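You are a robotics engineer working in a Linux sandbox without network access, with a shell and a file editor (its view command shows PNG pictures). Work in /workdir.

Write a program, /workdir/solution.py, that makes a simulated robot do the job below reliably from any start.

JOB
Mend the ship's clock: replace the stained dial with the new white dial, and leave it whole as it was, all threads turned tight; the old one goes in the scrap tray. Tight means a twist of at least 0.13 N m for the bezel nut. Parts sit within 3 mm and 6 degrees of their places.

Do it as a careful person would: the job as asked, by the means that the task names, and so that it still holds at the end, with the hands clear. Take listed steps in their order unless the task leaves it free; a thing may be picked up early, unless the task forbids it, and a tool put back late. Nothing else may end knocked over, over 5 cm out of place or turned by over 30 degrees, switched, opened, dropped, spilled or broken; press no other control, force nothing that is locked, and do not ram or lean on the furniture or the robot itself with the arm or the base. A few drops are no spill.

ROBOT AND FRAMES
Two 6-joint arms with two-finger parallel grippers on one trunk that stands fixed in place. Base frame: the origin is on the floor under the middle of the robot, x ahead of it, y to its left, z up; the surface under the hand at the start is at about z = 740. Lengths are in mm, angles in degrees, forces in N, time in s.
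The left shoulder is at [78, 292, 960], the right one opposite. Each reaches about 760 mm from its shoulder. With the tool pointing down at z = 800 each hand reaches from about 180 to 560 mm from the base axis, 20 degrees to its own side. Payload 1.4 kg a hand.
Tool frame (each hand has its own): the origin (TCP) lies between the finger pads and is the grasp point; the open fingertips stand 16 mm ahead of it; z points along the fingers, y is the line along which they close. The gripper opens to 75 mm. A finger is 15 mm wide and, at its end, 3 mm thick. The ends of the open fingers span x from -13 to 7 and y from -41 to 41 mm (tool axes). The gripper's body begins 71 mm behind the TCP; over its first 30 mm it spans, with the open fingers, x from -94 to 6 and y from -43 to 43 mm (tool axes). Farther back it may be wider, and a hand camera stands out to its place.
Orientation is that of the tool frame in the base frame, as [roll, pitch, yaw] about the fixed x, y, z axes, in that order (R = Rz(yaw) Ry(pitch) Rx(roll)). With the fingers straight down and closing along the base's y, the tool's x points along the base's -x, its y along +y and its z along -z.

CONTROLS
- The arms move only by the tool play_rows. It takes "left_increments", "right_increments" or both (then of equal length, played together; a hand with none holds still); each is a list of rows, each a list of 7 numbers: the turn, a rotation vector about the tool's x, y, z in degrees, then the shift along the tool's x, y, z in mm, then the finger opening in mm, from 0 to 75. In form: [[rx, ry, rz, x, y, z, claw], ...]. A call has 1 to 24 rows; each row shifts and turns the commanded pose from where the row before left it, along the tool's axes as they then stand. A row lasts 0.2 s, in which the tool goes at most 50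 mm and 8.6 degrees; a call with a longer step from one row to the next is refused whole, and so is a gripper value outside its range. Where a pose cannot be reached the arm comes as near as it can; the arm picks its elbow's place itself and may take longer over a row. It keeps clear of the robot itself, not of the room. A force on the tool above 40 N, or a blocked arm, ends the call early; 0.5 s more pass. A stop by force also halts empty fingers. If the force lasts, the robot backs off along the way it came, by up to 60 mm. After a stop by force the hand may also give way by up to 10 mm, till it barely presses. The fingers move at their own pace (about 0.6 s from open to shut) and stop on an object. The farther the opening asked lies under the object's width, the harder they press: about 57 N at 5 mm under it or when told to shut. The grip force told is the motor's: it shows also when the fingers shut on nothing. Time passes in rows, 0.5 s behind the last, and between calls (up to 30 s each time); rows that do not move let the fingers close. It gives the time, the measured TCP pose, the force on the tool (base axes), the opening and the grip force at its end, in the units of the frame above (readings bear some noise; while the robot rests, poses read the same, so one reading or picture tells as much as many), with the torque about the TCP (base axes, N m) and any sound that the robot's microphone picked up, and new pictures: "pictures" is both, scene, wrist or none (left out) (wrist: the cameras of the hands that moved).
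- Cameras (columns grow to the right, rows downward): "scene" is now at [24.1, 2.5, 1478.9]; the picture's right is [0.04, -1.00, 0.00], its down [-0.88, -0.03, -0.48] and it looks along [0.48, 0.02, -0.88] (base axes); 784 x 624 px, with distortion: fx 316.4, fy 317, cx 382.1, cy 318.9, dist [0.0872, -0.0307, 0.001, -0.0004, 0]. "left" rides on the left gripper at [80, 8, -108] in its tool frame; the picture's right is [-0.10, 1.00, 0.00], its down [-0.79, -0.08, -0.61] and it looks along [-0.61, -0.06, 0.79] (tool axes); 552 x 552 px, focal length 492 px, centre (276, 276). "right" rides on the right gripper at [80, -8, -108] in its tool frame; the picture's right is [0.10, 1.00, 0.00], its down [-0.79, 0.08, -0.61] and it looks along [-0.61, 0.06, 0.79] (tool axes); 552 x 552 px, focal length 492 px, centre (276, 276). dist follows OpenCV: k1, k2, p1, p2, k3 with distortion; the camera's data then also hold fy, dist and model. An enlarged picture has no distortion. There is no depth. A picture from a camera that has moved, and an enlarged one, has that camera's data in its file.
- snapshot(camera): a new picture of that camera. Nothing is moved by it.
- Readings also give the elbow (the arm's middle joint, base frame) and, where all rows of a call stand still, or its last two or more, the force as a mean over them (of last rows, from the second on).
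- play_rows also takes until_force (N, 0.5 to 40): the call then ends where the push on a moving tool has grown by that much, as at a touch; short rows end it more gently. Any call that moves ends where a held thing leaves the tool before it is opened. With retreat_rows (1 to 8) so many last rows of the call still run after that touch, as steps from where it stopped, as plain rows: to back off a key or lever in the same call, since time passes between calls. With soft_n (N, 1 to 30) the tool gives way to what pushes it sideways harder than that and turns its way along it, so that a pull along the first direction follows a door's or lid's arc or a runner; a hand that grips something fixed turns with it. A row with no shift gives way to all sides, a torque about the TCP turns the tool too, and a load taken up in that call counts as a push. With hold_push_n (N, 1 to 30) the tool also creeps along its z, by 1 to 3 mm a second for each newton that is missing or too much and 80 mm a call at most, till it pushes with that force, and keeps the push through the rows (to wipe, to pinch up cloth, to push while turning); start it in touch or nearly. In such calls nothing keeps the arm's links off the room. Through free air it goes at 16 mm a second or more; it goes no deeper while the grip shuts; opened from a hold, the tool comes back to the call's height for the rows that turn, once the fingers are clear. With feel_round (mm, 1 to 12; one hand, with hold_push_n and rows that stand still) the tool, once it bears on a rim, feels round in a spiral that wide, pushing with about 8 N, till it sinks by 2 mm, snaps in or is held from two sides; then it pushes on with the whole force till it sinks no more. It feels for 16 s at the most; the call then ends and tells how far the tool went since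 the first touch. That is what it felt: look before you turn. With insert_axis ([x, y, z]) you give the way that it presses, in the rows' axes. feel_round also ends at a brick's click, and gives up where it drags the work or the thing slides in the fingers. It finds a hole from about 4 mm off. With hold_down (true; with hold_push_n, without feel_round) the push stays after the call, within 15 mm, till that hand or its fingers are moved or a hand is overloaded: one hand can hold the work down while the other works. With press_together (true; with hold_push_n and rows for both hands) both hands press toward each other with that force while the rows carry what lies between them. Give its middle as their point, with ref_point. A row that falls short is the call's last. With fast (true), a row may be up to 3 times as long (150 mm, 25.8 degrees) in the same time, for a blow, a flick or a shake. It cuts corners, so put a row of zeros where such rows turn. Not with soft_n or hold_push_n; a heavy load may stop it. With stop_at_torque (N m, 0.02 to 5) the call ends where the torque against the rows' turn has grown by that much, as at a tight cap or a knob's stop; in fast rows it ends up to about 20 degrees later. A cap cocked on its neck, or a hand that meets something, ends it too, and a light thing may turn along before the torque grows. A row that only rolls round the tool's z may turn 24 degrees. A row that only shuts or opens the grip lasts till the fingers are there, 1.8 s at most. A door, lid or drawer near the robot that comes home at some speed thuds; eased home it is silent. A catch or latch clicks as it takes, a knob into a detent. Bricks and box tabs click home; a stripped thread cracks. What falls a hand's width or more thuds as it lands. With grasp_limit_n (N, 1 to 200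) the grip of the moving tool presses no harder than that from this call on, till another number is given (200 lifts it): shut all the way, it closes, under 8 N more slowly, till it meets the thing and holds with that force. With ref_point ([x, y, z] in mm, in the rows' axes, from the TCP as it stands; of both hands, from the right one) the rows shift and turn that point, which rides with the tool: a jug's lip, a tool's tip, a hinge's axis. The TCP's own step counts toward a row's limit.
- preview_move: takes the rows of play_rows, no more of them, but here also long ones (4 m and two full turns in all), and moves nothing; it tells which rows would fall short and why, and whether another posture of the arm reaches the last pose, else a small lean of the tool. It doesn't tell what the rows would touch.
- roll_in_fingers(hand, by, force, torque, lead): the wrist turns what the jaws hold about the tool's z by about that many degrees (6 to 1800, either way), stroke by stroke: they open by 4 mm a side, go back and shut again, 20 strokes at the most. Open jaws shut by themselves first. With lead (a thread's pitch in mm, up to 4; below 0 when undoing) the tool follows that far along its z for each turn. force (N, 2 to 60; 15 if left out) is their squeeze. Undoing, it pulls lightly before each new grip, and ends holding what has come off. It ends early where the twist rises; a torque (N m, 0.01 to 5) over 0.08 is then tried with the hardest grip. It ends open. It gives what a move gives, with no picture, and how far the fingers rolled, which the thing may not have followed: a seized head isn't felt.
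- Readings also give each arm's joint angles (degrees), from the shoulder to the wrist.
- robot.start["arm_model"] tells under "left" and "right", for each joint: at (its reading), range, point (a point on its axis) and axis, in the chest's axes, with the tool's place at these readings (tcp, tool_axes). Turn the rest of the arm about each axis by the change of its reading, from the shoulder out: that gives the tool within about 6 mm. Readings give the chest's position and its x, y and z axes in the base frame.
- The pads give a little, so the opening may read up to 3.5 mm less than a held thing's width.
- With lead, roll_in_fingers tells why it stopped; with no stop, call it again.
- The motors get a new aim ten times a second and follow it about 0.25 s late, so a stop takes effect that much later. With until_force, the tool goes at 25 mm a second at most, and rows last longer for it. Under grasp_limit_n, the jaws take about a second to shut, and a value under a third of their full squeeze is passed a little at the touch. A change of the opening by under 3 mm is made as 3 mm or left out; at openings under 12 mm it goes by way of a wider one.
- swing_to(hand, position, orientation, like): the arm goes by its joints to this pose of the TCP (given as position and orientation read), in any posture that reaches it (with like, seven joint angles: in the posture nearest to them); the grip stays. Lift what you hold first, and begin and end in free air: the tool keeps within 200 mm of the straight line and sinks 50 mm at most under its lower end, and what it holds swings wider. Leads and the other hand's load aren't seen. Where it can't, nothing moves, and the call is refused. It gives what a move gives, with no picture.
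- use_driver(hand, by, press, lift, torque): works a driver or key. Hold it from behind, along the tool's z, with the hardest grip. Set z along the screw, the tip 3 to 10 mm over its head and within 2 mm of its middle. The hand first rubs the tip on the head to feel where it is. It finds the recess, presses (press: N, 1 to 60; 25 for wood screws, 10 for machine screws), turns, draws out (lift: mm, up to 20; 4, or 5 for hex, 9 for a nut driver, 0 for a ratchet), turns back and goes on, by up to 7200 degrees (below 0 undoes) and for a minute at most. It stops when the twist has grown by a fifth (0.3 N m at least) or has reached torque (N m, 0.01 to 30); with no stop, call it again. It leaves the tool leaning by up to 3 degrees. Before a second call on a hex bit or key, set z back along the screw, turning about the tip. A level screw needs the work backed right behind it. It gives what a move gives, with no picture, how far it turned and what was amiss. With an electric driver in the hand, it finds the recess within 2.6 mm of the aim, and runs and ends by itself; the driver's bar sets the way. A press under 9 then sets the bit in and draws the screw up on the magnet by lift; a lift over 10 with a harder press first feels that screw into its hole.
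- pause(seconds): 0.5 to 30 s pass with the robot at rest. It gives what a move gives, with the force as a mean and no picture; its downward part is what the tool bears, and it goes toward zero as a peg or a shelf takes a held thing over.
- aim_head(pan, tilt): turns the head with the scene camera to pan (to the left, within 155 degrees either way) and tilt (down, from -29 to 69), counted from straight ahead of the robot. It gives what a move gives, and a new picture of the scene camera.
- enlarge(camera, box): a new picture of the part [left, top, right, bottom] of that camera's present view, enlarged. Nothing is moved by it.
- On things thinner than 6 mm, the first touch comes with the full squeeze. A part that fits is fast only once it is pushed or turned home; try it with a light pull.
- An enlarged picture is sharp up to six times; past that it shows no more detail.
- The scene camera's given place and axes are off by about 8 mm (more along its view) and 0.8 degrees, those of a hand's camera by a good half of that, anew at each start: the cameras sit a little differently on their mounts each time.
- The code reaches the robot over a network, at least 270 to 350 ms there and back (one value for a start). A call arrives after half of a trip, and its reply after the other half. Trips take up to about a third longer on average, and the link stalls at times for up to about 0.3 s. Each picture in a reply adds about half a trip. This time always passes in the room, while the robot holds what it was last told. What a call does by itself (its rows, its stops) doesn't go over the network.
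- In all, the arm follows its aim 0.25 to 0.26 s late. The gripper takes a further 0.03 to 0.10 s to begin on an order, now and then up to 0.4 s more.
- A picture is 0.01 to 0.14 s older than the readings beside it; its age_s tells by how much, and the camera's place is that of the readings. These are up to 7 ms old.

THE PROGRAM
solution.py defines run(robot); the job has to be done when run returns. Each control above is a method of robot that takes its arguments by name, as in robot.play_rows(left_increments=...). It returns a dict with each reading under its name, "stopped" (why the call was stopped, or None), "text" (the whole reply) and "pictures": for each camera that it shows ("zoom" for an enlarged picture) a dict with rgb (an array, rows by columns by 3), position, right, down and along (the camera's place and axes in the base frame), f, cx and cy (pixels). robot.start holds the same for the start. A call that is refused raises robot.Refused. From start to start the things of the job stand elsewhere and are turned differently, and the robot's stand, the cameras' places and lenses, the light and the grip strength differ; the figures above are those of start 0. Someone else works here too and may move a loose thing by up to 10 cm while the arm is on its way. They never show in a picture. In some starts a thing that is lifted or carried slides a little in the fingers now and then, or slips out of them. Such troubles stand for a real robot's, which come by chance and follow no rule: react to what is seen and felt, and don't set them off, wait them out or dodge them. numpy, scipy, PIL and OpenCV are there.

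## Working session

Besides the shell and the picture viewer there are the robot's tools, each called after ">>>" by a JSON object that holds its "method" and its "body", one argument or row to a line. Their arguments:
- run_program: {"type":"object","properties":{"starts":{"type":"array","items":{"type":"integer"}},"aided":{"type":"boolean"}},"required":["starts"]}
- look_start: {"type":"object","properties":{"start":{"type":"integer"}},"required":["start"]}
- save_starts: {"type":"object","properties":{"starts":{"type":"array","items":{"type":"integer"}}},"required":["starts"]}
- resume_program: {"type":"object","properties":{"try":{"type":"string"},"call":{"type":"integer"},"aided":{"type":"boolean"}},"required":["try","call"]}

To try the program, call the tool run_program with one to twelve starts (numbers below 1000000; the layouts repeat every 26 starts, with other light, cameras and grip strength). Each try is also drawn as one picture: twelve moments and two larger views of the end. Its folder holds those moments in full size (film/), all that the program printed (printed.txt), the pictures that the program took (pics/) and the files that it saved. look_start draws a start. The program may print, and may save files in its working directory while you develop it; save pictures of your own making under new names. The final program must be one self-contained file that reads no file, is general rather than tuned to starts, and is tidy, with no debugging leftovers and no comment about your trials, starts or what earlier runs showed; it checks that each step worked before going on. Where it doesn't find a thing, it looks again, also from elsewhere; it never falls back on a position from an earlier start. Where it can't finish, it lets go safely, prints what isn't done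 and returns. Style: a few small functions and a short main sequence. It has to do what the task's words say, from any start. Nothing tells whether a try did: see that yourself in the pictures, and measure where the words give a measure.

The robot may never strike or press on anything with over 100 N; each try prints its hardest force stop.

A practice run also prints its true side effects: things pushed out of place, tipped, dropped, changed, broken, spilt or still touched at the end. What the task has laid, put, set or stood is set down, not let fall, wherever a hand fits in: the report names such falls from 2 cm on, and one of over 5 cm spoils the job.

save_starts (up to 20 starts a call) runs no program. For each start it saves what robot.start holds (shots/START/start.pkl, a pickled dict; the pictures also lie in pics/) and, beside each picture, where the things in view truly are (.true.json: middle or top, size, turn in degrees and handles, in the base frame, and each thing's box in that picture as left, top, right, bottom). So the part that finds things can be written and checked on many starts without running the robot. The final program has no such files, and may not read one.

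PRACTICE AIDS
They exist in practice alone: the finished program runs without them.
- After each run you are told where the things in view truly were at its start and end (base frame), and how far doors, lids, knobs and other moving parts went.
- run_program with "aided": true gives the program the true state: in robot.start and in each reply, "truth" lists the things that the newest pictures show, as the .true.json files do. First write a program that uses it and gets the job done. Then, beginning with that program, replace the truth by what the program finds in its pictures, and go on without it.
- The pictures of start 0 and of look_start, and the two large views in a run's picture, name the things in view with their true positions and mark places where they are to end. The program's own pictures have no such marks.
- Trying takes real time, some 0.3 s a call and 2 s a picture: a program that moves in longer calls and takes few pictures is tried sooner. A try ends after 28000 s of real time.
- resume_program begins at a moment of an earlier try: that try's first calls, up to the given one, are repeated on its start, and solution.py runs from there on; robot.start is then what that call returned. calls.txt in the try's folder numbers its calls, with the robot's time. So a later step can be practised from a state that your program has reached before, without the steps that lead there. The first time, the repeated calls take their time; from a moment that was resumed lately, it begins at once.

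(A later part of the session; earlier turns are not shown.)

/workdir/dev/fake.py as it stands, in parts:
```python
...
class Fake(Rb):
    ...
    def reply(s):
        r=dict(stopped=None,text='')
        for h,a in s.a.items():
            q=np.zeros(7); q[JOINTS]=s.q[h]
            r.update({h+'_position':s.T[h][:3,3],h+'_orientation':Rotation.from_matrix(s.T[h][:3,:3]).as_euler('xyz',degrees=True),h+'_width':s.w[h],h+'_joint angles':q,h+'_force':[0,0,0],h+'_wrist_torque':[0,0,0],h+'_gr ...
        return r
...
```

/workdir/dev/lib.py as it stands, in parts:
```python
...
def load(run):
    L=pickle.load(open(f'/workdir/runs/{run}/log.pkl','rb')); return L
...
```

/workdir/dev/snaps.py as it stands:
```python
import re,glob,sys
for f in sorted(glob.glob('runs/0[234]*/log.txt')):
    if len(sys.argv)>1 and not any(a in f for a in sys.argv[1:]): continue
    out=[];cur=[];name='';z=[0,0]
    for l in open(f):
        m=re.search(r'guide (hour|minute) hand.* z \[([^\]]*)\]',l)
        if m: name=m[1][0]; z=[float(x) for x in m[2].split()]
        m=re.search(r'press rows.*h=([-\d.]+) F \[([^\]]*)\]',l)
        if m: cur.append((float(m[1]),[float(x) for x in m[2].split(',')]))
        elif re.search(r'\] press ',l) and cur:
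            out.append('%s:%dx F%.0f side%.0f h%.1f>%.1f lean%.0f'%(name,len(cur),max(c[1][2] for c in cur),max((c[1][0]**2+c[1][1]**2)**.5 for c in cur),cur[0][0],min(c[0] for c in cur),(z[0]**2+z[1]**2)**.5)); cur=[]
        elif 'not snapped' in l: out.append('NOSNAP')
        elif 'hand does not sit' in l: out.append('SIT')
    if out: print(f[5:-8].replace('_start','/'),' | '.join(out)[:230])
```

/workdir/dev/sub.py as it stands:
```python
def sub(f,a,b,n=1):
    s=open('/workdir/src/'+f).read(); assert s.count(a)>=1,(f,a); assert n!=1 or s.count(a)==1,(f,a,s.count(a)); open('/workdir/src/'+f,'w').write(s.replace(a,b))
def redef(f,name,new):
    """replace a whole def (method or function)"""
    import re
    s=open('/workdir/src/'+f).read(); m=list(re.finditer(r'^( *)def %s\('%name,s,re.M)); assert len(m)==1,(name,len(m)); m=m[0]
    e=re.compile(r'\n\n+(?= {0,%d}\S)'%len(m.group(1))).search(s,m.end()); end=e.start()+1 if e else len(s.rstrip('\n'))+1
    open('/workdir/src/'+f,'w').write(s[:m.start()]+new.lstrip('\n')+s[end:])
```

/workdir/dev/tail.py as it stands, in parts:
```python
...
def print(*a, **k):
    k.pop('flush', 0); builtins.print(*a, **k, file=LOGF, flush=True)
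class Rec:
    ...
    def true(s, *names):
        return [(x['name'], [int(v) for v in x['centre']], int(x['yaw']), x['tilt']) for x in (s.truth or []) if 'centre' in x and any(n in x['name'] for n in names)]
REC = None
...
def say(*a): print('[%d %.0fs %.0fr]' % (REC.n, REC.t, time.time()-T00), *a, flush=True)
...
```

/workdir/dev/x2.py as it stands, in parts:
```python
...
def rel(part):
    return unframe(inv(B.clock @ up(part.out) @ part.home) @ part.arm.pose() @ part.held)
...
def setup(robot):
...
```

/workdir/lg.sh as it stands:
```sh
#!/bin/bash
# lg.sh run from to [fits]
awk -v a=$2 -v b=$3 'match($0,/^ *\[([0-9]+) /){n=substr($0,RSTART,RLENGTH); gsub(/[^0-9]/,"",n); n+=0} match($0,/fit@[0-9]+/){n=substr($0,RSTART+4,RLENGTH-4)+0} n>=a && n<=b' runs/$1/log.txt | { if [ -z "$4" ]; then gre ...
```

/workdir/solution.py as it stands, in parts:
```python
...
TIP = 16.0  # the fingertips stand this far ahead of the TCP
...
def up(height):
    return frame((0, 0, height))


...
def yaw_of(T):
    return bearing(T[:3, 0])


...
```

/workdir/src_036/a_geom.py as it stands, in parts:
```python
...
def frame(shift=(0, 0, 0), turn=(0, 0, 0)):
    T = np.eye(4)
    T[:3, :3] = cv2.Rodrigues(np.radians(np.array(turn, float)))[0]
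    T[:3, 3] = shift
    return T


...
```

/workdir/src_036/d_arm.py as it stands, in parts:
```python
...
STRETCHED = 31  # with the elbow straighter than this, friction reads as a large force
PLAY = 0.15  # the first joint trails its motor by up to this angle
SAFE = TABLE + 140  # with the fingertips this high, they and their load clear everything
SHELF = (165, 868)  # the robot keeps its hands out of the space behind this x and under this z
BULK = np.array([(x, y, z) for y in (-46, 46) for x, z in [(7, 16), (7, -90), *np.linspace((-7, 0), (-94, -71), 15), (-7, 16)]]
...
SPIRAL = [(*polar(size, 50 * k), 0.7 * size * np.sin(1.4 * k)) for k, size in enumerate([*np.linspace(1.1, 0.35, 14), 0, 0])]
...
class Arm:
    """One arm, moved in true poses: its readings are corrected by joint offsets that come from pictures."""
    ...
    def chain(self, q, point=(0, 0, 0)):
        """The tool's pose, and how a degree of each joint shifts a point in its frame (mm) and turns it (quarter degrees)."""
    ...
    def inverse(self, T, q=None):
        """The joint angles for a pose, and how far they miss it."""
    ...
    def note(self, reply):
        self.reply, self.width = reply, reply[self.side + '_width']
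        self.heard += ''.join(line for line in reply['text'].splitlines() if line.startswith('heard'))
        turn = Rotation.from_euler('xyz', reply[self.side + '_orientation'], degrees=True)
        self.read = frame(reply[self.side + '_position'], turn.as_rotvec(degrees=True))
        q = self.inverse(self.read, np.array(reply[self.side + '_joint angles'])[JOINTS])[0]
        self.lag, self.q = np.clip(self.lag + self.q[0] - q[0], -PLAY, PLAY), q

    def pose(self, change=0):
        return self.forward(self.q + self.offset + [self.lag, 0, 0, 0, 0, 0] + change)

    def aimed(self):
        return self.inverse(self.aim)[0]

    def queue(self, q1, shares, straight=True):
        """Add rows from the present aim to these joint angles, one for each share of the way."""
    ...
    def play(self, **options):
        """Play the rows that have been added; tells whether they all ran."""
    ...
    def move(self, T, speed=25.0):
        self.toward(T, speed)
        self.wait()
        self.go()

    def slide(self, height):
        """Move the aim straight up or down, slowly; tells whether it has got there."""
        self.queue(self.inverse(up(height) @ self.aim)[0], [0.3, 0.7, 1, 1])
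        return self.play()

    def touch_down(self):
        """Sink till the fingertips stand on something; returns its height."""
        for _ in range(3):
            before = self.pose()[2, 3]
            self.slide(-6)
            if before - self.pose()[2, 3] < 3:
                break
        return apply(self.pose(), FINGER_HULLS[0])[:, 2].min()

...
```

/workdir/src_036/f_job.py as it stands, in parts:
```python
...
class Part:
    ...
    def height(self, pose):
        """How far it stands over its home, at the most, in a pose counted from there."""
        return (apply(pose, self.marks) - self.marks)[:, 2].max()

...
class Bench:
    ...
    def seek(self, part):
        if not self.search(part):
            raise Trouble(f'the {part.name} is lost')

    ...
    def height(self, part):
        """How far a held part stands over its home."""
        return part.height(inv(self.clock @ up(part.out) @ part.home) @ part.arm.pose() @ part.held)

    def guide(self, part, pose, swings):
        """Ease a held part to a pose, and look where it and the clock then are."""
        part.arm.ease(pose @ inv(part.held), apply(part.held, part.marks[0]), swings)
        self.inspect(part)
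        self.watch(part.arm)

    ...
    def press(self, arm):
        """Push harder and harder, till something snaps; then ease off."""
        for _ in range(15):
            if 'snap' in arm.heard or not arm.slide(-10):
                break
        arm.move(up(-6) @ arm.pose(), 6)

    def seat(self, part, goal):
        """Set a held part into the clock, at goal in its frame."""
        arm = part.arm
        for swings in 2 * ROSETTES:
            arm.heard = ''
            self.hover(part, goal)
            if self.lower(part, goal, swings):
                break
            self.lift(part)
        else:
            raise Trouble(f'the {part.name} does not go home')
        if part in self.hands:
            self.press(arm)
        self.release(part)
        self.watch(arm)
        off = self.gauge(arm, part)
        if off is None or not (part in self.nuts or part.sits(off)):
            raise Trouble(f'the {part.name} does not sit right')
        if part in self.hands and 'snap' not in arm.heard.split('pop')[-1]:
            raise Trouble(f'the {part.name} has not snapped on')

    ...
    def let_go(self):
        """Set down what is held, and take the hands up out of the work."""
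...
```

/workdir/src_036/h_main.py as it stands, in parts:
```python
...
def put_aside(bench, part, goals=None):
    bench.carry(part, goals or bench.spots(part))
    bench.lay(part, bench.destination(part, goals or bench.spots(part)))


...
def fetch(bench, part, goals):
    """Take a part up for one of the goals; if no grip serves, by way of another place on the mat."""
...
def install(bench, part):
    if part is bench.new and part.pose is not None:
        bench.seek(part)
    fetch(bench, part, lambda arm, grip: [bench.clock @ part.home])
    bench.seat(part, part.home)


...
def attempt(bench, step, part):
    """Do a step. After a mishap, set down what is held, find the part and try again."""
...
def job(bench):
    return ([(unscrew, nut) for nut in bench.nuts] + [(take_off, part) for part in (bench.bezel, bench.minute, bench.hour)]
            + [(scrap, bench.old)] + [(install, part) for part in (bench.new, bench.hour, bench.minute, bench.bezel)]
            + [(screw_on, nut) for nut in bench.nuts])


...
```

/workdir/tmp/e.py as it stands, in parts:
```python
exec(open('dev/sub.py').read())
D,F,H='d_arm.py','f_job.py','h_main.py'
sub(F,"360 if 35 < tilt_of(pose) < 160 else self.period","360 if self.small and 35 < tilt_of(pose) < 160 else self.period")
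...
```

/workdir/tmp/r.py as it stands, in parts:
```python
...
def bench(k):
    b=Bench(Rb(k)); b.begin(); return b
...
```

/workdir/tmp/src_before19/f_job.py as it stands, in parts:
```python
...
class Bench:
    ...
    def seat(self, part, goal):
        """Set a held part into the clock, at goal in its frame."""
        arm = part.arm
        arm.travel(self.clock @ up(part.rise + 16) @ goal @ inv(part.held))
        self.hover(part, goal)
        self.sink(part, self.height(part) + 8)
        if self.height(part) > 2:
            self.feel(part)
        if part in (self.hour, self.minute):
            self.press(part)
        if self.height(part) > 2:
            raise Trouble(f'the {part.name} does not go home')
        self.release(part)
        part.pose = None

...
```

```bash
cd /workdir && cat dev/tail.py | head -90; ls runs | sed 's/_start.*//' | uniq -c | tr '\n' ' '
```

```text
# ======== dev harness
import pickle, time, os
np.set_printoptions(precision=2, suppress=True, linewidth=170)
FITS = []
import builtins
LOGF = open('log.txt', 'w')
def print(*a, **k):
    k.pop('flush', 0); builtins.print(*a, **k, file=LOGF, flush=True)
class Rec:
    def __init__(s, robot, replay=None, upto=0):
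        s.robot = robot; s.log = []; s.Refused = robot.Refused; s.old = []; s.n = 0
        s.start = robot.start
        if replay:
            s.start, old = pickle.load(open('/workdir/runs/%s/log.pkl' % replay, 'rb'))[:2]
            s.old = old[:upto]
        s.truth = s.start.get('truth'); s.t = 0
    def __getattr__(s, name):
        def f(**k):
            s.n += 1
            if s.n <= len(s.old):
                n0, k0, r0 = s.old[s.n-1]
                assert n0 == name, (s.n, n0, name)
                s.log.append((n0, k0, r0)); r = dict(r0)
                r['pictures'] = {c: dict(p, rgb=cv2.imdecode(p['rgb'], 1)) for c, p in r0['pictures'].items()}
                if s.n == len(s.old): print('---- live from here')
            else:
                try: r = getattr(s.robot, name)(**k); r0 = dict(r)
                except s.Refused as e: print('   [%d REFUSED] %s' % (s.n, e)); s.n -= 1; raise
                r0['pictures'] = {c: dict(p, rgb=cv2.imencode('.png', p['rgb'])[1]) for c, p in r['pictures'].items()}
                s.log.append((name, k, r0))
            s.truth = r.get('truth', s.truth); s.t = r.get('time_s', s.t)
            extra = [l for l in r['text'].split('\n') if not l.startswith(('time_s', 'left_', 'right_', 'chest', 'head', 'left joints', 'right joints')) and 'times; it has' not in l and l.strip() and l != 'taken']
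            if extra: print('   [%d %s]' % (s.n, name), ' | '.join(extra)[:400])
            return r
        return f
    def save(s):
        pickle.dump((s.start, s.log, FITS), open('log.pkl', 'wb'))
    def true(s, *names):
        return [(x['name'], [int(v) for v in x['centre']], int(x['yaw']), x['tilt']) for x in (s.truth or []) if 'centre' in x and any(n in x['name'] for n in names)]
REC = None
_locate = locate
def locate(view, shape, pose, sigma, span, *a, **k):
    q, x = _locate(view, shape, pose, sigma, span, *a, **k)
    T = pose(x); E = shape.seen(T); uv = view.project(T, E)[0]
    FITS.append(dict(n=REC.n, q=q, x=x, T=T, T0=pose(0*x), uv=uv.astype(np.float32), ok=view.shows(uv), free=cv2.imencode('.png', view.free)[1], sigma=sigma, span=span))
    print('      fit@%d q=%.2f n=%d' % (REC.n, q, view.shows(uv).sum()), x)
    return q, x
T00 = time.time()
def say(*a): print('[%d %.0fs %.0fr]' % (REC.n, REC.t, time.time()-T00), *a, flush=True)
def st(arm, tag=''):
    P = arm.pose(); r = arm.reply; h = arm.side
    say(tag, 'tip', apply(P, (0, 0, TIP)) - (0, 0, TABLE), 'head %.1f' % heading_of(P), 'z', np.degrees(P[:2, 2]), 'aim-read', arm.aim[:3, 3]-arm.read[:3, 3], 'F', r.get(h+'_mean force', r[h+'_force']), 'T', r[h+'_wrist_torque'], 'w', arm.width, r[h+'_grip_force'])
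def run(robot):
    global REC
    REC = Rec(robot, *globals().get('REPLAY', ()))
    import traceback
    try: main(REC)
    except Exception:
        print(traceback.format_exc()); builtins.print(traceback.format_exc()[-300:])
    finally:
        say('end'); REC.save(); builtins.print('calls', REC.n, 'sim', REC.t, 'real', int(time.time()-T00))
      1 002       1 004       1 005       1 006       1 007       1 008       3 009       1 010       1 011      12 012      12 013      10 014       6 015      12 016       6 017       6 018       3 019       6 020       6 021       1 022       1 023       3 024      12 025       1 026      12 027      12 028      12 029      12 030      12 031       1 032       1 033      12 034      10 035      12 036      12 037 
```

```bash
cd /workdir && ls runs/*/log.pkl | wc -l; ls runs/*/log.pkl | sed 's/_start.*//' | uniq -c; cat > dev/stiff.py <<'E'
import pickle,glob,re,types,sys
exec(''.join(open(f).read() for f in sorted(glob.glob('src/[a-y]_*.py'))))
np.set_printoptions(precision=3,suppress=True,linewidth=200)
ALL=[]
for d in sorted(glob.glob('runs/03[4-9]*/log.pkl')+glob.glob('runs/04*/log.pkl')):
    txt=open(d[:-3]+'txt').read()
    ns=[int(m) for m in re.findall(r'\[(\d+) [^\]]*\]\s+press rows',txt)]
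    if not ns: continue
    st,log=pickle.load(open(d,'rb'))[:2]
    rb=types.SimpleNamespace(start=st); arms={s:Arm(rb,s) for s in ('left','right')}
    groups=np.split(ns,np.where(np.diff(ns)>1)[0]+1)
    for g in groups:
        if len(g)<5: continue
        side='left' if 'left_increments' in log[g[0]-1][1] else 'right'; a=arms[side]
        a.note(log[g[0]-1][2]); aim=a.read; X=[];Y=[]
        for n in g[:-1]:
            name,k,r=log[n-1]
            if n>g[0]:
                for row in k[side+'_increments']: aim=aim@frame(row[3:6],row[:3])
            a.note(r); J=a.chain(a.q)[1]; J=np.vstack([np.degrees(J[:3])/1000,J[3:]/4])
            X.append(a.inverse(aim,a.q)[0]-a.q); Y.append(-J.T@np.r_[r[side+'_force'],r[side+'_wrist_torque']])
        X=np.array(X);Y=np.array(Y); X-=X.mean(0);Y-=Y.mean(0); ALL.append((X,Y))
        print(d[5:-8],side[0],len(g),'k',(X*Y).sum(0)/(X*X).sum(0),'dq',X[-1]-X[0])
X=np.vstack([x for x,y in ALL]);Y=np.vstack([y for x,y in ALL]); print((X*Y).sum(0)/(X*X).sum(0))
print(a.axes,a.pivots,a.q,a.chain(a.q)[1])
E
python dev/stiff.py
```

```text
108
      1 runs/007
      1 runs/008
      1 runs/010
      1 runs/011
     12 runs/012
     12 runs/013
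     10 runs/014
      6 runs/015
     12 runs/016
      6 runs/017
      6 runs/018
      3 runs/019
      1 runs/022
      1 runs/023
      7 runs/025
      1 runs/026
      1 runs/027
      1 runs/028
      3 runs/029
     12 runs/034
     10 runs/035
034_start100 l 6 k [ -3.048   1.577   1.144   0.102 -27.109  -0.575] dq [-0.047  3.701  2.593 -6.193 -0.008 -0.047]
034_start82 r 6 k [1.772 1.272 0.842 0.227 0.379 0.076] dq [ 0.115  4.075  2.067 -6.063  0.278  0.212]
034_start82 r 7 k [-0.714  1.289  1.129  0.221  1.329  0.293] dq [-0.046  5.342  2.427 -7.507 -0.107 -0.047]
034_start85 r 5 k [   6.092    1.677    1.306    0.128 -561.656   -0.607] dq [ 0.013  2.778  1.822 -4.604  0.    -0.087]
034_start85 r 5 k [ 1.246  1.481  1.106  0.143  0.885 -0.115] dq [-0.108  2.89   1.797 -4.619 -0.358 -0.097]
034_start87 l 5 k [0.274 1.289 0.467 0.328 0.376 0.379] dq [-0.281  2.863  1.422 -4.096 -0.906 -0.272]
034_start87 l 5 k [10.914  1.629  1.323  0.141 -4.048  0.668] dq [-0.015  2.721  1.647 -4.074 -0.044 -0.015]
034_start90 l 7 k [1.701 1.113 0.404 0.36  0.144 0.474] dq [-0.541  4.724  2.16  -6.53  -1.391 -0.735]
034_start90 l 6 k [-10.71    1.767   1.296   0.023   0.979  -0.063] dq [-0.022  3.288  2.6   -5.589 -0.092 -0.121]
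[1.031 1.374 1.025 0.198 0.246 0.4  ]
[[ 0.     0.    -1.   ]
 [ 0.467  0.884  0.   ]
 [ 0.467  0.884  0.   ]
 [ 0.467  0.884  0.   ]
 [ 0.884 -0.467  0.   ]
 [-0.002 -0.004  1.   ]] [[  59.96   300.088  919.2  ]
 [  77.658  290.684  960.1  ]
 [ 118.554  269.076 1220.   ]
 [ 341.43   151.332 1211.7  ]
 [ 376.427  132.925 1137.7  ]
 [ 341.53   151.432 1102.4  ]] [31.567 56.788 58.895 65.004 90.908 -1.116] [[-3.977 -2.189 -4.339 -3.565  1.52  -0.415]
 [-6.588  1.345  2.667  2.191  2.472 -0.645]
 [-0.    -7.345 -3.491  0.816  0.06  -0.012]
 [ 0.     2.095  2.095  2.095  3.407  0.007]
 [ 0.     3.408  3.408  3.408 -2.095 -0.079]
 [-4.     0.     0.     0.    -0.047  3.999]]
```

```bash
cd /workdir && python - <<'E'
exec(open('dev/sub.py').read())
sub('d_arm.py',"PLAY = 0.15  # the first joint trails its motor by up to this angle\n","PLAY = 0.15  # the first joint trails its motor by up to this angle\nSTIFFNESS = np.array([1400, 1400, 1400, 175, 175, 175])  # of the joints, in N mm a degree\n")
sub('d_arm.py',"    def touch_down(self):\n",'''    def push(self, force):
        """Wind up the joints so that the fingertips press straight down by so many newtons more; tells whether they do."""
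        levers = np.degrees(self.chain(self.q + self.offset, (0, 0, TIP))[1][2])
        self.queue(self.aimed() - force * levers / STIFFNESS, [0.3, 0.7, 1, 1], straight=False)
        return self.play()

    def touch_down(self):
''')
redef('f_job.py','press','''    def press(self, hand):
        """Turn a hand true on its arbor and push harder and harder, till it snaps on; then ease off."""
        arm = hand.arm
        for _ in range(2):
            if abs(yaw_of(inv(self.clock @ hand.home) @ hand.pose)) > 2:
                self.guide(hand, self.clock @ up(self.height(hand) - 2) @ hand.home, SPIRAL)
        for _ in range(14):
            if 'snap' in arm.heard or not arm.push(3):
                break
        arm.move(up(-6) @ arm.pose(), 6)
''')
sub('f_job.py',"            self.press(arm)\n","            self.press(part)\n")
sub('h_main.py',"""        bench.seek(part)
    fetch(bench, part, lambda arm, grip: [bench.clock @ part.home])""","""        bench.seek(part)
    if part in bench.hands and part.pose is None:  # it has to be gripped anew from the mat, clear of the dial
        put_aside(bench, part)
    fetch(bench, part, lambda arm, grip: [bench.clock @ part.home])""")
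E
diff -r src_036 src; cat > dev/x10.py <<'E'
_push = Arm.push
OLD = [False]
def push(self, force):
    return self.slide(-10) if OLD[0] else _push(self, force)
_play2 = Arm.play
def play2(self, **k):
    import sys
    ok = _play2(self, **k); names = [sys._getframe(i).f_code.co_name for i in (1, 2, 3)]
    if 'push' in names:
        p = next(p for p in B.parts if p.arm is self); say('  press rows 4', rel(p), 'h=%.1f' % B.height(p), 'F', self.reply[self.side+'_force'], 'T', self.reply[self.side+'_wrist_torque'])
    return ok
Arm.push, Arm.play = push, play2
def main(robot):
    b = setup(robot)
    try:
        for step, part in job(b)[:6]: attempt(b, step, part)
        for k, old in enumerate((False, True, False)):
            OLD[0] = old; say('VARIANT', 'old' if old else 'new')
            for part in b.hands:
                try: install(b, part); say('INSTALLED', REC.true(part.name, 'case'))
                except Trouble as e:
                    print('install:', e); b.let_go(); b.seek(part)
                    if part is b.hour: break
            for part in b.hands[::-1] if k < 2 else ():
                if part.pose is None: attempt(b, put_aside, part)
        say('ALL DONE'); builtins.print('ALL DONE')
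    except Trouble as e: say('GAVE UP', e); builtins.print('GAVE UP', e); b.let_go()
E
./build.sh dev/x0.py dev/x2.py dev/x10.py && python -c "import ast;ast.parse(open('solution.py').read())"
```

```text
diff -r src_036/d_arm.py src/d_arm.py
5a6
> STIFFNESS = np.array([1400, 1400, 1400, 175, 175, 175])  # of the joints, in N mm a degree
175a177,182
>         return self.play()
> 
>     def push(self, force):
>         """Wind up the joints so that the fingertips press straight down by so many newtons more; tells whether they do."""
>         levers = np.degrees(self.chain(self.q + self.offset, (0, 0, TIP))[1][2])
>         self.queue(self.aimed() - force * levers / STIFFNESS, [0.3, 0.7, 1, 1], straight=False)
diff -r src_036/f_job.py src/f_job.py
534,537c534,541
<     def press(self, arm):
<         """Push harder and harder, till something snaps; then ease off."""
<         for _ in range(15):
<             if 'snap' in arm.heard or not arm.slide(-10):
---
>     def press(self, hand):
>         """Turn a hand true on its arbor and push harder and harder, till it snaps on; then ease off."""
>         arm = hand.arm
>         for _ in range(2):
>             if abs(yaw_of(inv(self.clock @ hand.home) @ hand.pose)) > 2:
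>                 self.guide(hand, self.clock @ up(self.height(hand) - 2) @ hand.home, SPIRAL)
>         for _ in range(14):
>             if 'snap' in arm.heard or not arm.push(3):
553c557
<             self.press(arm)
---
>             self.press(part)
diff -r src_036/h_main.py src/h_main.py
101a102,103
>     if part in bench.hands and part.pose is None:  # it has to be gripped anew from the mat, clear of the dial
>         put_aside(bench, part)
```

>>> {"method": "run_program", "body": {
  "starts": [73,148,153,69],
  "aided": true
}}

```text
start 73: the program ran to its end; ended at 1241 s after 542 calls; force stops 0; side effects: none; picture: runs/038_start73/film.png
truly, at the start (base frame, mm): clock case middle [452.0, 8.0, 783.0], turned -100.0 degrees; white dial middle [241.0, 155.0, 745.0], turned -107.0 degrees; glazed bezel middle [437.0, 11.0, 800.0], turned -100.0 degrees; hour hand middle [454.0, 17.0, 792.0], turned -100.0 degrees; minute hand middle [452.0, -7.0, 800.0], turned -100.0 degrees; bezel nut middle [471.0, -58.0, 822.0], turned -100.0 degrees; bezel nut middle [493.0, 63.0, 822.0], turned -100.0 degrees; bezel nut middle [377.0, 22.0, 822.0], turned -100.0 degrees; stained dial middle [449.0, 9.0, 789.0], turned -100.0 degrees; scrap tray top [430.0, -232.0, 744.0], turned -90.0 degrees; scrap tray middle [430.0, -232.0, 748.0], turned -90.0 degrees; red lock knob middle [288.0, 472.0, 746.0], turned -90.0 degrees; steel clamp nut middle [230.0, 472.0, 747.0], turned -90.0 degrees; rest saddle middle [367.0, 474.0, 759.0], turned -90.0 degrees; tailstock middle [458.0, 469.0, 780.0], turned -90.0 degrees; ship clock leaflet middle [704.0, 29.0, 873.0], turned -87.0 degrees
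truly, at the end (base frame, mm): clock case middle [452.0, 8.0, 783.0], turned -101.0 degrees; white dial middle [241.0, 155.0, 745.0], turned -107.0 degrees; glazed bezel middle [478.0, 204.0, 756.0], turned -149.0 degrees; hour hand middle [454.0, 16.0, 792.0], turned -101.0 degrees; minute hand middle [354.0, -24.0, 744.0], turned -84.0 degrees; bezel nut middle [407.0, -105.0, 746.0], turned 65.0 degrees; bezel nut middle [375.0, 110.0, 746.0], turned 74.0 degrees; bezel nut middle [330.0, 19.0, 746.0], turned 39.0 degrees; stained dial middle [449.0, 9.0, 789.0], turned -101.0 degrees; scrap tray top [430.0, -232.0, 744.0], turned -90.0 degrees; red lock knob middle [288.0, 472.0, 746.0], turned -90.0 degrees; steel clamp nut middle [230.0, 472.0, 747.0], turned -90.0 degrees; rest saddle middle [367.0, 474.0, 759.0], turned -90.0 degrees; scrap tray middle [430.0, -232.0, 748.0], turned -90.0 degrees; tail runner middle [300.0, 582.0, 766.0], turned -90.0 degrees; tailstock middle [458.0, 469.0, 780.0], turned -90.0 degrees
ALL DONE
calls 542 sim 1239.9 real 1423

start 148: the program ran to its end; ended at 1064 s after 496 calls; force stops 0; side effects: none; picture: runs/038_start148/film.png
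truly, at the start (base frame, mm): clock case middle [434.0, 115.0, 783.0], turned -110.0 degrees; white dial middle [387.0, 320.0, 745.0], turned 74.0 degrees; glazed bezel middle [420.0, 121.0, 800.0], turned -110.0 degrees; hour hand middle [437.0, 124.0, 792.0], turned -110.0 degrees; minute hand middle [431.0, 101.0, 800.0], turned -110.0 degrees; bezel nut middle [441.0, 47.0, 822.0], turned -110.0 degrees; bezel nut middle [484.0, 163.0, 822.0], turned -110.0 degrees; bezel nut middle [362.0, 142.0, 822.0], turned -110.0 degrees; stained dial middle [431.0, 117.0, 789.0], turned -110.0 degrees; scrap tray middle [480.0, -182.0, 748.0], turned -90.0 degrees; red lock knob middle [338.0, 522.0, 746.0], turned -90.0 degrees; steel clamp nut middle [280.0, 522.0, 747.0], turned -90.0 degrees; rest saddle middle [417.0, 524.0, 759.0], turned -90.0 degrees; tailstock middle [508.0, 519.0, 780.0], turned -90.0 degrees; ship clock leaflet middle [729.0, 104.0, 873.0], turned -86.0 degrees
truly, at the end (base frame, mm): clock case middle [434.0, 116.0, 783.0], turned -110.0 degrees; white dial middle [387.0, 320.0, 745.0], turned 74.0 degrees; glazed bezel middle [318.0, -48.0, 756.0], turned -97.0 degrees; hour hand middle [437.0, 124.0, 792.0], turned -111.0 degrees; minute hand middle [431.0, 101.0, 800.0], turned -110.0 degrees; bezel nut middle [309.0, 86.0, 746.0], turned 58.0 degrees; bezel nut middle [450.0, 243.0, 746.0], turned 76.0 degrees; bezel nut middle [315.0, 159.0, 746.0], turned 157.0 degrees; stained dial middle [431.0, 116.0, 789.0], turned -110.0 degrees; scrap tray top [480.0, -182.0, 744.0], turned -90.0 degrees; ship clock leaflet middle [729.0, 104.0, 873.0], turned -86.0 degrees; scrap tray middle [480.0, -182.0, 748.0], turned -90.0 degrees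; rest saddle middle [417.0, 524.0, 759.0], turned -90.0 degrees; red lock knob middle [338.0, 522.0, 746.0], turned -90.0 degrees; tailstock middle [508.0, 519.0, 780.0], turned -90.0 degrees; steel clamp nut middle [280.0, 522.0, 747.0], turned -90.0 degrees
ALL DONE
calls 496 sim 1061.7 real 1171

start 153: the program ran to its end; ended at 1182 s after 544 calls; force stops 0; side effects: none; picture: runs/038_start153/film.png
truly, at the start (base frame, mm): clock case middle [353.0, 31.0, 783.0], turned -122.0 degrees; white dial middle [440.0, 262.0, 745.0], turned 176.0 degrees; glazed bezel middle [340.0, 39.0, 800.0], turned -122.0 degrees; hour hand middle [358.0, 39.0, 792.0], turned -122.0 degrees; minute hand middle [347.0, 18.0, 800.0], turned -122.0 degrees; bezel nut middle [346.0, -37.0, 822.0], turned -122.0 degrees; bezel nut middle [411.0, 67.0, 822.0], turned -122.0 degrees; bezel nut middle [288.0, 72.0, 822.0], turned -122.0 degrees; stained dial middle [350.0, 33.0, 789.0], turned -122.0 degrees; scrap tray top [480.0, -182.0, 744.0], turned -90.0 degrees; scrap tray middle [480.0, -182.0, 748.0], turned -90.0 degrees; steel clamp nut middle [280.0, 522.0, 747.0], turned -90.0 degrees; red lock knob middle [338.0, 522.0, 746.0], turned -90.0 degrees; ship clock leaflet middle [708.0, 44.0, 873.0], turned -87.0 degrees; rest saddle middle [417.0, 524.0, 759.0], turned -90.0 degrees
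truly, at the end (base frame, mm): clock case middle [353.0, 31.0, 783.0], turned -122.0 degrees; white dial middle [440.0, 262.0, 745.0], turned 176.0 degrees; glazed bezel middle [313.0, 179.0, 756.0], turned -66.0 degrees; hour hand middle [358.0, 39.0, 792.0], turned -122.0 degrees; minute hand middle [347.0, 18.0, 800.0], turned -121.0 degrees; bezel nut middle [351.0, -89.0, 746.0], turned 14.0 degrees; bezel nut middle [444.0, 124.0, 746.0], turned 67.0 degrees; stained dial middle [350.0, 33.0, 789.0], turned -122.0 degrees; scrap tray top [480.0, -182.0, 744.0], turned -90.0 degrees; scrap tray middle [480.0, -182.0, 748.0], turned -90.0 degrees; ship clock leaflet middle [708.0, 44.0, 873.0], turned -87.0 degrees
ALL DONE
calls 544 sim 1180.5 real 1258

start 69: the program ran to its end; ended at 1241 s after 569 calls; force stops 0; side effects: none; picture: runs/038_start69/film.png
truly, at the start (base frame, mm): clock case middle [489.0, 79.0, 783.0], turned -141.0 degrees; white dial middle [480.0, 332.0, 745.0], turned -134.0 degrees; glazed bezel middle [479.0, 91.0, 800.0], turned -141.0 degrees; hour hand middle [495.0, 85.0, 792.0], turned -141.0 degrees; minute hand middle [479.0, 68.0, 800.0], turned -141.0 degrees; bezel nut middle [459.0, 17.0, 822.0], turned -141.0 degrees; bezel nut middle [555.0, 94.0, 822.0], turned -141.0 degrees; bezel nut middle [441.0, 139.0, 822.0], turned -141.0 degrees; stained dial middle [486.0, 82.0, 789.0], turned -141.0 degrees; scrap tray top [530.0, -182.0, 744.0], turned -90.0 degrees; scrap tray middle [530.0, -182.0, 748.0], turned -90.0 degrees
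truly, at the end (base frame, mm): clock case middle [489.0, 79.0, 783.0], turned -141.0 degrees; glazed bezel middle [370.0, 237.0, 756.0], turned -165.0 degrees; hour hand middle [495.0, 85.0, 792.0], turned -141.0 degrees; minute hand middle [479.0, 68.0, 800.0], turned -140.0 degrees; bezel nut middle [389.0, 14.0, 746.0], turned 29.0 degrees; bezel nut middle [357.0, 101.0, 746.0], turned -64.0 degrees; bezel nut middle [347.0, 47.0, 746.0], turned 23.0 degrees; stained dial middle [487.0, 82.0, 789.0], turned -142.0 degrees; scrap tray top [530.0, -182.0, 744.0], turned -90.0 degrees; ship clock leaflet middle [747.0, 59.0, 873.0], turned -83.0 degrees; scrap tray middle [530.0, -182.0, 748.0], turned -90.0 degrees
ALL DONE
calls 569 sim 1238.3 real 1412
```

```bash
cd /workdir && sed -i 's/\[:230\]/[:420]/; s/elif .not snapped. in l/elif "VARIANT" in l: out.append("\\n   "+l.split()[-1])\n        elif "not snapped" in l/' dev/snaps.py && python dev/snaps.py 038_; grep -E "^[a-z_]+: " runs/038_*/log.txt | cut -c1-150; grep -h -E "^\[.*gauge (hour|minute) hand -> \[" runs/038*/log.txt | sed -E 's/.*gauge (hour|minute) hand -> \[([^]]*)\].*/\1 \2/' | awk '{printf "%s%s ", substr($1,1,1), $7}'; echo; grep -h "press rows" runs/038_start73/log.txt | cut -c1-150 | head -24
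```

```text
038/148 
   new | h:5x F13 side3 h2.1>-0.4 lean1 | 
   old | h:5x F21 side5 h1.8>-1.1 lean1 | m:5x F22 side4 h3.7>-0.6 lean4 | SIT | 
   new | h:6x F17 side4 h2.3>-0.4 lean1 | m:9x F26 side3 h2.1>-2.5 lean1
038/153 
   new | h:4x F12 side2 h1.6>-1.0 lean2 | m:9x F24 side3 h2.1>-3.0 lean1 | 
   old | h:3x F13 side3 h0.8>-1.6 lean2 | m:7x F30 side3 h1.7>-3.4 lean0 | 
   new | h:4x F12 side1 h1.0>-1.2 lean2 | m:9x F26 side2 h2.2>-2.9 lean1
038/69 
   new | h:6x F16 side6 h0.3>-4.4 lean8 | m:10x F27 side3 h1.7>-7.5 lean1 | 
   old | h:6x F17 side6 h0.9>-4.0 lean8 | m:7x F22 side4 h1.1>-5.4 lean1 | 
   new | h:7x F18 side4 h0.2>-5.1 lean8 | m:11x F29 side3 h1.6>-9.1 lean1
038/73 
   new | h:8x F22 side6 h0.9>-5.6 lean1 | m:5x F14 side9 h2.5>-0.7 lean0 | 
   old | h:9x F28 side9 h1.1>-4.1 lean1 | m:5x F17 side4 h1.4>-2.0 lean9 | 
   new | h:8x F23 side6 h1.3>-3.9 lean0
runs/038_start148/log.txt:install: the minute hand is not in its place
runs/038_start148/log.txt:install: the minute hand does not sit right
runs/038_start73/log.txt:install: the minute hand is not in its place
h0.35 h-0.72 h-0.99 m13.8 m13.91 h-0.91 m-0.22 h-0.08 h-1.32 m0.45 h-0.69 m-0.13 h-0.78 m0.96 h-0.43 h-0.83 m1.11 h-0.95 m2.19 h0.68 m0.95 h0.36 h-0.18 m0.13 h0.55 m0.86 h-0.85 
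[232 620s 674r]   press rows 4 [-0.23 -0.7   0.86  0.1   0.75  0.16] h=0.9 F [1.2, -1.6, 3.9] T [-0.02, 0.1, -0.01]
[233 621s 677r]   press rows 4 [-1.01 -0.59  0.29  0.35  1.01  0.21] h=0.3 F [0.2, 0.1, 6.9] T [0.01, 0.07, -0.02]
[234 623s 679r]   press rows 4 [-1.97 -0.67 -0.21  0.35  1.01  0.12] h=-0.2 F [3.6, -3.3, 9.5] T [0.06, 0.09, -0.03]
[235 625s 682r]   press rows 4 [-2.23 -0.75 -0.92  0.23  1.09  0.06] h=-0.9 F [0.4, -2.0, 13.4] T [-0.01, 0.04, -0.02]
[236 626s 685r]   press rows 4 [-2.29 -0.33 -1.5   0.33  1.11 -0.01] h=-1.5 F [0.3, -0.4, 14.0] T [-0.03, 0.06, -0.02]
[237 628s 687r]   press rows 4 [-2.44 -0.09 -2.27  0.63  1.17  0.01] h=-2.3 F [-1.9, 1.3, 17.9] T [-0.02, 0.04, 0.02]
[238 630s 690r]   press rows 4 [-2.85  0.24 -3.15  0.8   1.3  -0.06] h=-3.1 F [-5.3, 3.6, 20.2] T [0.09, -0.03, -0.02]
[239 632s 693r]   press rows 4 [-3.12  1.87 -5.59  1.2   1.38 -0.05] h=-5.6 F [2.6, -0.8, 21.7] T [0.0, 0.05, -0.02]
[272 701s 772r]   press rows 4 [-0.06 -0.4   2.04 -0.16 -1.06 -0.04] h=2.5 F [-1.8, -0.7, 2.2] T [0.07, 0.03, 0.01]
[273 703s 775r]   press rows 4 [ 0.13 -1.26  0.62 -0.26 -1.07 -0.06] h=1.1 F [-7.9, -5.1, 5.6] T [0.17, -0.03, 0.05]
[274 704s 777r]   press rows 4 [ 0.8  -0.84  0.64 -0.06 -1.04 -0.01] h=1.1 F [0.5, 0.7, 8.5] T [0.1, -0.07, -0.02]
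[275 706s 780r]   press rows 4 [ 1.09 -0.96  0.11 -0.33 -1.2   0.12] h=0.6 F [-0.9, 0.0, 11.4] T [0.11, -0.1, -0.01]
[276 708s 783r]   press rows 4 [ 1.45 -1.21 -1.3  -0.42 -1.31 -0.02] h=-0.7 F [-0.6, -1.6, 13.7] T [0.12, -0.04, -0.03]
[377 912s 1034r]   press rows 4 [ 0.28  0.03  1.11 -0.33  0.56  0.24] h=1.1 F [2.1, -2.3, 4.8] T [-0.05, 0.09, -0.01]
[378 914s 1037r]   press rows 4 [ 0.59  0.16  0.71 -0.31  0.47  0.22] h=0.7 F [2.6, -2.1, 7.5] T [0.03, 0.15, -0.02]
[379 916s 1039r]   press rows 4 [ 1.15  0.25  0.18 -0.45  0.13  0.25] h=0.2 F [2.4, -3.2, 11.1] T [-0.02, 0.15, -0.02]
[380 917s 1042r]   press rows 4 [ 0.89  0.09 -0.57 -0.49 -0.8   0.32] h=-0.2 F [0.8, -3.2, 14.0] T [-0.06, 0.19, -0.06]
[381 919s 1045r]   press rows 4 [ 0.77  0.34 -1.28 -0.56 -0.92  0.41] h=-0.9 F [-2.5, -1.0, 16.1] T [-0.05, 0.19, -0.03]
[382 921s 1048r]   press rows 4 [ 0.78  0.22 -1.9  -0.72 -1.15  0.5 ] h=-1.4 F [-3.4, 0.7, 19.2] T [-0.06, 0.23, -0.04]
[383 922s 1051r]   press rows 4 [ 0.81  0.23 -2.8  -0.7  -1.25  0.5 ] h=-2.3 F [-4.3, -0.1, 23.8] T [0.01, 0.31, -0.05]
[384 924s 1054r]   press rows 4 [ 0.8   0.25 -3.31 -0.62 -1.65  0.69] h=-2.6 F [-8.6, 3.6, 24.3] T [-0.05, 0.29, -0.03]
[385 926s 1057r]   press rows 4 [ 0.95  0.63 -4.92 -0.57 -1.95  0.68] h=-4.1 F [-8.4, 2.4, 27.7] T [0.04, 0.38, 0.03]
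[417 990s 1134r]   press rows 4 [0.37 0.05 1.43 0.38 0.15 0.6 ] h=1.4 F [1.8, -3.5, 3.7] T [0.07, 0.08, -0.03]
[418 991s 1137r]   press rows 4 [ 0.55  0.36  0.62  0.61 -0.12  0.61] h=0.7 F [1.3, -1.1, 7.1] T [0.01, 0.09, 0.04]
```

```bash
cd /workdir && n=$(grep -m1 -E "gauge minute hand -> \[.*13\.8" runs/038_start148/log.txt | sed -E 's/^\[([0-9]+).*/\1/'); echo $n; W=150 ./lg.sh 038_start148 $((n-42)) $n | sed -E 's/ tip .* head / head /; s/aim-read.* F / F /' ; python ov.py 2>&1 | tail -1; head -30 ov.py
```

```text
348
[306] gauge hour hand -> [-0.28 -0.14 0.23 -0.43 -0.04 -0.99] head 23.3 z [-0.59 0.08]  F [2.4, -0.3
[306] INSTALLED [('clock case', [434, 116, 783], -110, 0), ('hour hand', [437, 124, 792], -111, 0)]
[314] take minute hand rel[-118.51 81.91 -55.89 -0.25 0.45 64.49] h=-55.9 head -26.1 z [-0.58 0.31] aim-read [0.29 0.32 -10.1
[315] lift minute hand rel[-118.93 78.72 -38.48 -0.57 0.88 65.01] h=-38.5 head -25.6 z [-1.07 0.4 ] aim-read [3.22 1.29 4.5 
[322] guide minute hand rel[0.09 -1.44 13.93 0.61 0.78 -1.39] h=13.9 head -90.7 z [0.33 0.32]  F [1
[325] guide minute hand rel[0.64 0.21 10.68 1.05 1.12 0.05] h=10.7 head -89.3 z [0.69 0.65]  F [1.0
[328] guide minute hand rel[0.18 0.61 8.59 1.3 1.49 -0.48] h=8.6 head -89.7 z [0.73 0.8 ]  F [0.1, -
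[328] hover minute hand rel[0.18 0.61 8.59 1.3 1.49 -0.48] h=8.6 head -89.7 z [0.73 0.8 ]  F [0.1, -
[332] guide minute hand rel[-0.64 0.25 2.5 1.51 1.08 -9.87] h=2.5 head -89.2 z [0.76 0.77]  F [-0.
[332] lower minute hand -> True rel[-0.64 0.25 2.5 1.51 1.08 -9.87] h=2.5 head -89.2 z [0.76 0.77] aim-read [0.69 1.99 -1.95
[335] guide minute hand rel[-0.75 0.05 3.27 3.06 1.49 -5.54] h=3.3 head -81.5 z [2.36 1.33]  F [-1
[338] guide minute hand rel[-0.83 0.06 3.71 4.02 1.34 -0.42] h=3.7 head -76.0 z [3.33 1.73]  F [-5
[339] press rows 4 [0.03 0.31 3.72 4.04 1.14 -0.33] h=3.7 F [4.0, -1.5, 6.8]
[340] press rows 4 [-0.18 0.46 2.33 4.14 1.15 -0.36] h=2.3 F [0.4, 0.4, 12.1]
[341] press rows 4 [-0.46 0.3 1.34 4.24 1.16 -0.14] h=1.3 F [-2.6, 1.1, 14.6]
[342] press rows 4 [-0.94 0.73 0.26 4.51 1.39 0.08] h=0.3 F [-2.0, -0.2, 17.8]
 [343 play_rows] heard: snap
[343] press rows 4 [-1.37 0.91 -0.65 4.49 1.58 0.04] h=-0.6 F [-4.1, 0.6, 22.4]
 [344 play_rows] heard: pop
[344] press minute hand rel[-1.63 1.08 1.53 5.15 1.85 0.47] h=1.5 head -75.2 z [4.35 2.44]  F [0.6
 [345 play_rows] heard: snap
[346] release minute hand
[348] gauge minute hand -> [0.19 0.2 -0.23 0.16 -0.34 13.8 ] head -74.3 z [4.32 2.96]  F [1.3, 0.0, 
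install: the minute hand does not sit right
IndexError: list index out of range
import sys,pickle,cv2,numpy as np
# ov.py run cols size n1 n2 ... : pictures of calls (with fit overlays); 'a-b' ranges; prefix r = raw
st,log,F=pickle.load(open(f'runs/{sys.argv[1]}/log.pkl','rb')); cols,sz=int(sys.argv[2]),int(sys.argv[3]); ims=[]
for a in sys.argv[4:]:
    raw=a[0]=='r'; a=a.lstrip('r'); ns=range(int(a.split('-')[0]),int(a.split('-')[-1])+1)
    for n in ns:
        if n>len(log): continue
        for c,p in log[n-1][2]['pictures'].items():
            im=cv2.imdecode(p['rgb'],1)[...,::-1].copy(); k=sz/max(im.shape[:2]); im=cv2.resize(im,None,fx=k,fy=k,interpolation=cv2.INTER_AREA if k<1 else cv2.INTER_CUBIC); t=str(n)
            for j,f in enumerate([f for f in F if f['n']==n and not raw]):
                t+=' q%.2f'%f['q']
                for u,o in zip((f['uv']+.5)*k-.5,f['ok']):
                    if abs(u).max()<3000: cv2.circle(im,tuple(int(x*16) for x in u),14 if o else 8,[(255,0,255),(0,0,255),(255,255,0)][j%3] if o else (128,128,128),-1,cv2.LINE_AA,4)
            c=np.zeros((sz,sz,3),np.uint8); c[:im.shape[0],:im.shape[1]]=im; cv2.putText(c,t,(5,18),0,.55,(0,0,255),2); ims.append(c)
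cols=min(cols,len(ims))
while len(ims)%cols: ims.append(ims[0]*0)
cv2.imwrite('tmp/a.png',np.vstack([np.hstack(ims[i:i+cols]) for i in range(0,len(ims),cols)]))
```

```bash
cd /workdir && python ov.py 038_start148 4 380 327 331 334 337 r327 r331 r337 348; grep -E "fit@(317|319|321|324|327|331|334|337) " runs/038_start148/log.txt | cut -c1-120; cat src/c_vision.py
```

```text
      fit@319 q=0.81 n=816 [ 0.01 -0.02 -0.05  0.15  0.03 -0.1   0.06 -0.01 -0.06]
      fit@321 q=0.77 n=84 [-0.52  0.11 -0.07  0.    0.03 -0.03]
      fit@324 q=0.86 n=87 [ 0.01 -0.07  0.45 -0.    0.07 -0.02]
      fit@327 q=0.82 n=88 [-0.1   0.01 -0.02 -0.    0.25 -0.14]
      fit@331 q=0.52 n=144 [-9.94  0.07 -0.03 -0.   -0.25 -0.09]
      fit@331 q=0.46 n=131 [ 1.1  -1.67  6.13 -2.47 -1.57  0.02]
      fit@334 q=0.61 n=145 [-3.44 -0.03  0.05 -0.    0.16  0.18]
      fit@337 q=0.67 n=146 [-0.4  -0.    0.01  0.   -0.29  0.05]
# ---------------------------------------------------------------- fitting outlines to pictures

class View:
    """A picture, its colour gradients and the pixels that no finger covers."""

    def __init__(self, picture):
        self.rgb, self.f = picture['rgb'], picture['f']
        self.centre = np.array([picture['cx'], picture['cy']]) - 0.5
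        self.camera = frame(picture['position'])
        axes = np.array([picture[k] for k in ('right', 'down', 'along')]).T
        self.camera[:3, :3] = Rotation.from_matrix(axes).as_matrix()
        r, g, b = cv2.split(np.log(cv2.GaussianBlur(self.rgb.astype(np.float32), (0, 0), 0.8) + 20))
        self.colour = np.dstack([(r + g + b) / 3, 2 * (r - g), 0.75 * (r + g - 2 * b)])
        self.gx = cv2.Sobel(self.colour, cv2.CV_32F, 1, 0) / 8
        self.gy = cv2.Sobel(self.colour, cv2.CV_32F, 0, 1) / 8
        self.free = np.ones(self.rgb.shape[:2], np.uint8)

    def pixels(self, points):
        return points[..., :2] / np.maximum(points[..., 2:], 1) * self.f + self.centre

    def cover(self, points, margin):
        """Mark the hull of these points (camera frame) as hidden."""
        hull = cv2.convexHull(np.clip(self.pixels(points), -8000, 8000).round().astype(np.int32))
        cv2.fillConvexPoly(self.free, hull, 0)
        cv2.polylines(self.free, [hull], True, 0, 2 * margin + 1)

    def keep(self, mask):
        """Drop the edges that do not border on a mask."""
        mask = cv2.dilate(mask.astype(np.uint8), np.ones((11, 11)))[..., None]
        self.gx, self.gy = self.gx * mask, self.gy * mask

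    def shows(self, uv):
        height, width = self.free.shape
        col, row = np.clip(uv, 0, [width - 1, height - 1]).astype(int).T
        return (uv > 3).all(1) & (uv < [width - 4, height - 4]).all(1) & (self.free[row, col] > 0)

    def project(self, T, edges):
        """The pixels of edge points, and the edges' normals in the picture."""
        points = apply(T, edges[:, :3])
        uv = self.pixels(points)
        along = self.pixels(points + 0.1 * edges[:, 3:] @ T[:3, :3].T) - uv
        return uv, along[:, ::-1] * [-1, 1] / (norm(along, axis=1)[:, None] + 1e-9)

    def match(self, uv, normals, reach):
        """How far along each normal the best edge lies, and how clear it is."""
        steps = np.arange(-2 * reach, 2 * reach + 1) / 2
        slope = 0
        for side in (-1.5, 0, 1.5):
            at = (uv + side * normals[:, ::-1] * [1, -1])[:, None] + normals[:, None] * steps[:, None]
            gx, gy = (cv2.remap(g, at.astype(np.float32), None, cv2.INTER_LINEAR) for g in (self.gx, self.gy))
            slope = slope + (gx * normals[:, None, :1] + gy * normals[:, None, 1:]) / 3
        g = norm(slope, axis=2)
        peak = np.pad((g[:, 1:-1] >= g[:, 2:]) & (g[:, 1:-1] > g[:, :-2]), ((0, 0), (1, 1)))
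        k = np.argmax(peak * g / (g + 0.08) * np.exp(-0.5 * (steps / (0.6 * reach)) ** 2), 1).clip(1, len(steps) - 2)
        i = np.arange(len(k))
        a, b, c = g[i, k - 1], g[i, k], g[i, k + 1]
        offset = steps[k] + 0.25 * np.clip((a - c) / np.minimum(a - 2 * b + c, -1e-6), -1, 1)
        return offset, peak[i, k] * b ** 2 / (b ** 2 + 0.03 ** 2)


def search(view, shape, guesses, span):
    """Slide each guessed pose (camera frame) over the picture by up to span mm; returns scores and poses."""
    depth = apply(guesses[0], shape.middle)[2]
    span = span * view.f / depth
    step = int(np.clip(span / 25 + 1.5, 2, 5))
    total = np.sqrt((view.gx ** 2 + view.gy ** 2).sum(2)) + 1e-6
    maps = []
    for cos, sin in polar(1, np.arange(8) * 22.5).T.astype(np.float32):
        g = norm(view.gx * cos + view.gy * sin, axis=2)
        m = cv2.dilate((g / total) ** 6 * g / (g + 0.04), np.ones((2 * step - 1,) * 2))
        maps.append(np.pad(np.where(view.free, cv2.GaussianBlur(m, (0, 0), 0.6 * step), 0.3), 1, constant_values=0.3))
    maps, shifts, found = np.array(maps, np.float32), np.arange(-int(span / step), span / step + 0.1).astype(int) * step, []
    for T in guesses:
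        edges = shape.seen(T)
        uv, normals = view.project(T, edges[::len(edges) // 400 + 1])
        way = np.round(bearing(normals.T) / 22.5).astype(int) % 8
        cols, rows = (np.clip(uv[:, [k]].round().astype(int) + 1 + shifts, 0, maps.shape[2 - k] - 1) for k in (0, 1))
        score = maps[way[:, None, None], rows[:, :, None], cols[:, None, :]].mean(0)
        row, col = np.unravel_index(score.argmax(), score.shape)
        found.append((score.max(), frame(np.array([shifts[col], shifts[row], 0]) * depth / view.f) @ T))
    return found


def fit(view, shape, pose, sigma, x, T):
    """From x and T on, find the x (0 give or take sigma) for which pose(x) lays the shape on the picture's edges.

    Returns how clear an edge each visible point of the outline has under it, and x.
    """
    prior = np.diag(np.array(sigma, float) ** -2)
    for reach in (0, 0, 8, 6, 4, 3, 2, 2):
        edges = shape.seen(T)
        edges = edges[view.shows(view.project(T, edges)[0])]
        if len(edges) < 12:
            return np.zeros(1), x
        uv, normals = view.project(T, edges)
        offset, weight = view.match(uv, normals, reach) if reach else (0, np.ones(len(uv)))
        here, *moved = (((view.pixels(apply(pose(x + d), edges[:, :3])) - uv) * normals).sum(1)
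                        for d in np.vstack([0 * x, 1e-3 * np.eye(len(x))]))
        J, step = (np.array(moved) - here).T / 1e-3, 0 * x
        for _ in range(6):
            miss = offset - here - J @ step
            w = weight / (1 + (miss / (0.2 * reach + 0.2)) ** 2) ** 2 / 3 if reach else weight
            step = np.linalg.solve(J.T @ (J * w[:, None]) + prior, J.T @ (w * (offset - here)) - prior @ x)
        x = x + step
        T = pose(x)
    return weight * (abs(miss) < 1.3), x


def locate(view, shape, pose, sigma, span, variants=((),), tries=1):
    """Search and fit; returns the share of the outline that fits, and x. Each variant is an x to begin the search with."""
    starts = [np.pad(np.array(x, float), (0, len(sigma) - len(x))) for x in variants]
    found = sorted(zip(search(view, shape, [pose(x) for x in starts], span), starts), key=lambda item: -item[0][0])
    fits = [(score, *fit(view, shape, pose, sigma, x, T)) for (score, T), x in found[:tries]]
    _, hits, x = max(fits, key=lambda item: item[0] * item[1].sum())
    return hits.mean(), x


def dial_turn(view, T, widest):
    """By how much, up to widest, the dial's numerals and ticks are turned from its pose T (camera frame)."""
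    angles = np.arange(1440) / 4

    def ink(radii):
        uv = view.pixels(apply(T, np.array([np.c_[polar(r, angles).T, 0 * angles + 1.5] for r in radii])))
        light = cv2.remap(view.colour[..., 0], uv.astype(np.float32), None, cv2.INTER_LINEAR).mean(0)
        dark = (maximum_filter1d(light, 90, mode='wrap') - light) * (shown := view.shows(uv.reshape(-1, 2)).reshape(len(radii), -1).all(0))
        return (dark - dark.sum() / max(1, shown.sum())) * shown

    widths = np.array([2.2, 4.4, 6.5, 8.7, 4, 6.2, 8.3, 10.5, 6.2, 4, 6.2, 8.3])
    numerals = (abs(wrap(angles[:, None] - 60 + 30 * np.arange(12))) < 0.8 * widths).any(1)
    turns, dark = np.arange(-widest, widest, 0.25), ink(np.arange(29, 37))
    turn = turns[np.argmax([np.roll(numerals, int(4 * t)) @ dark for t in turns])]
    return turn + np.angle(ink(np.arange(41.3, 43.3, 0.5)) @ np.exp(60j * np.radians(angles - turn)), deg=True) / 60
```

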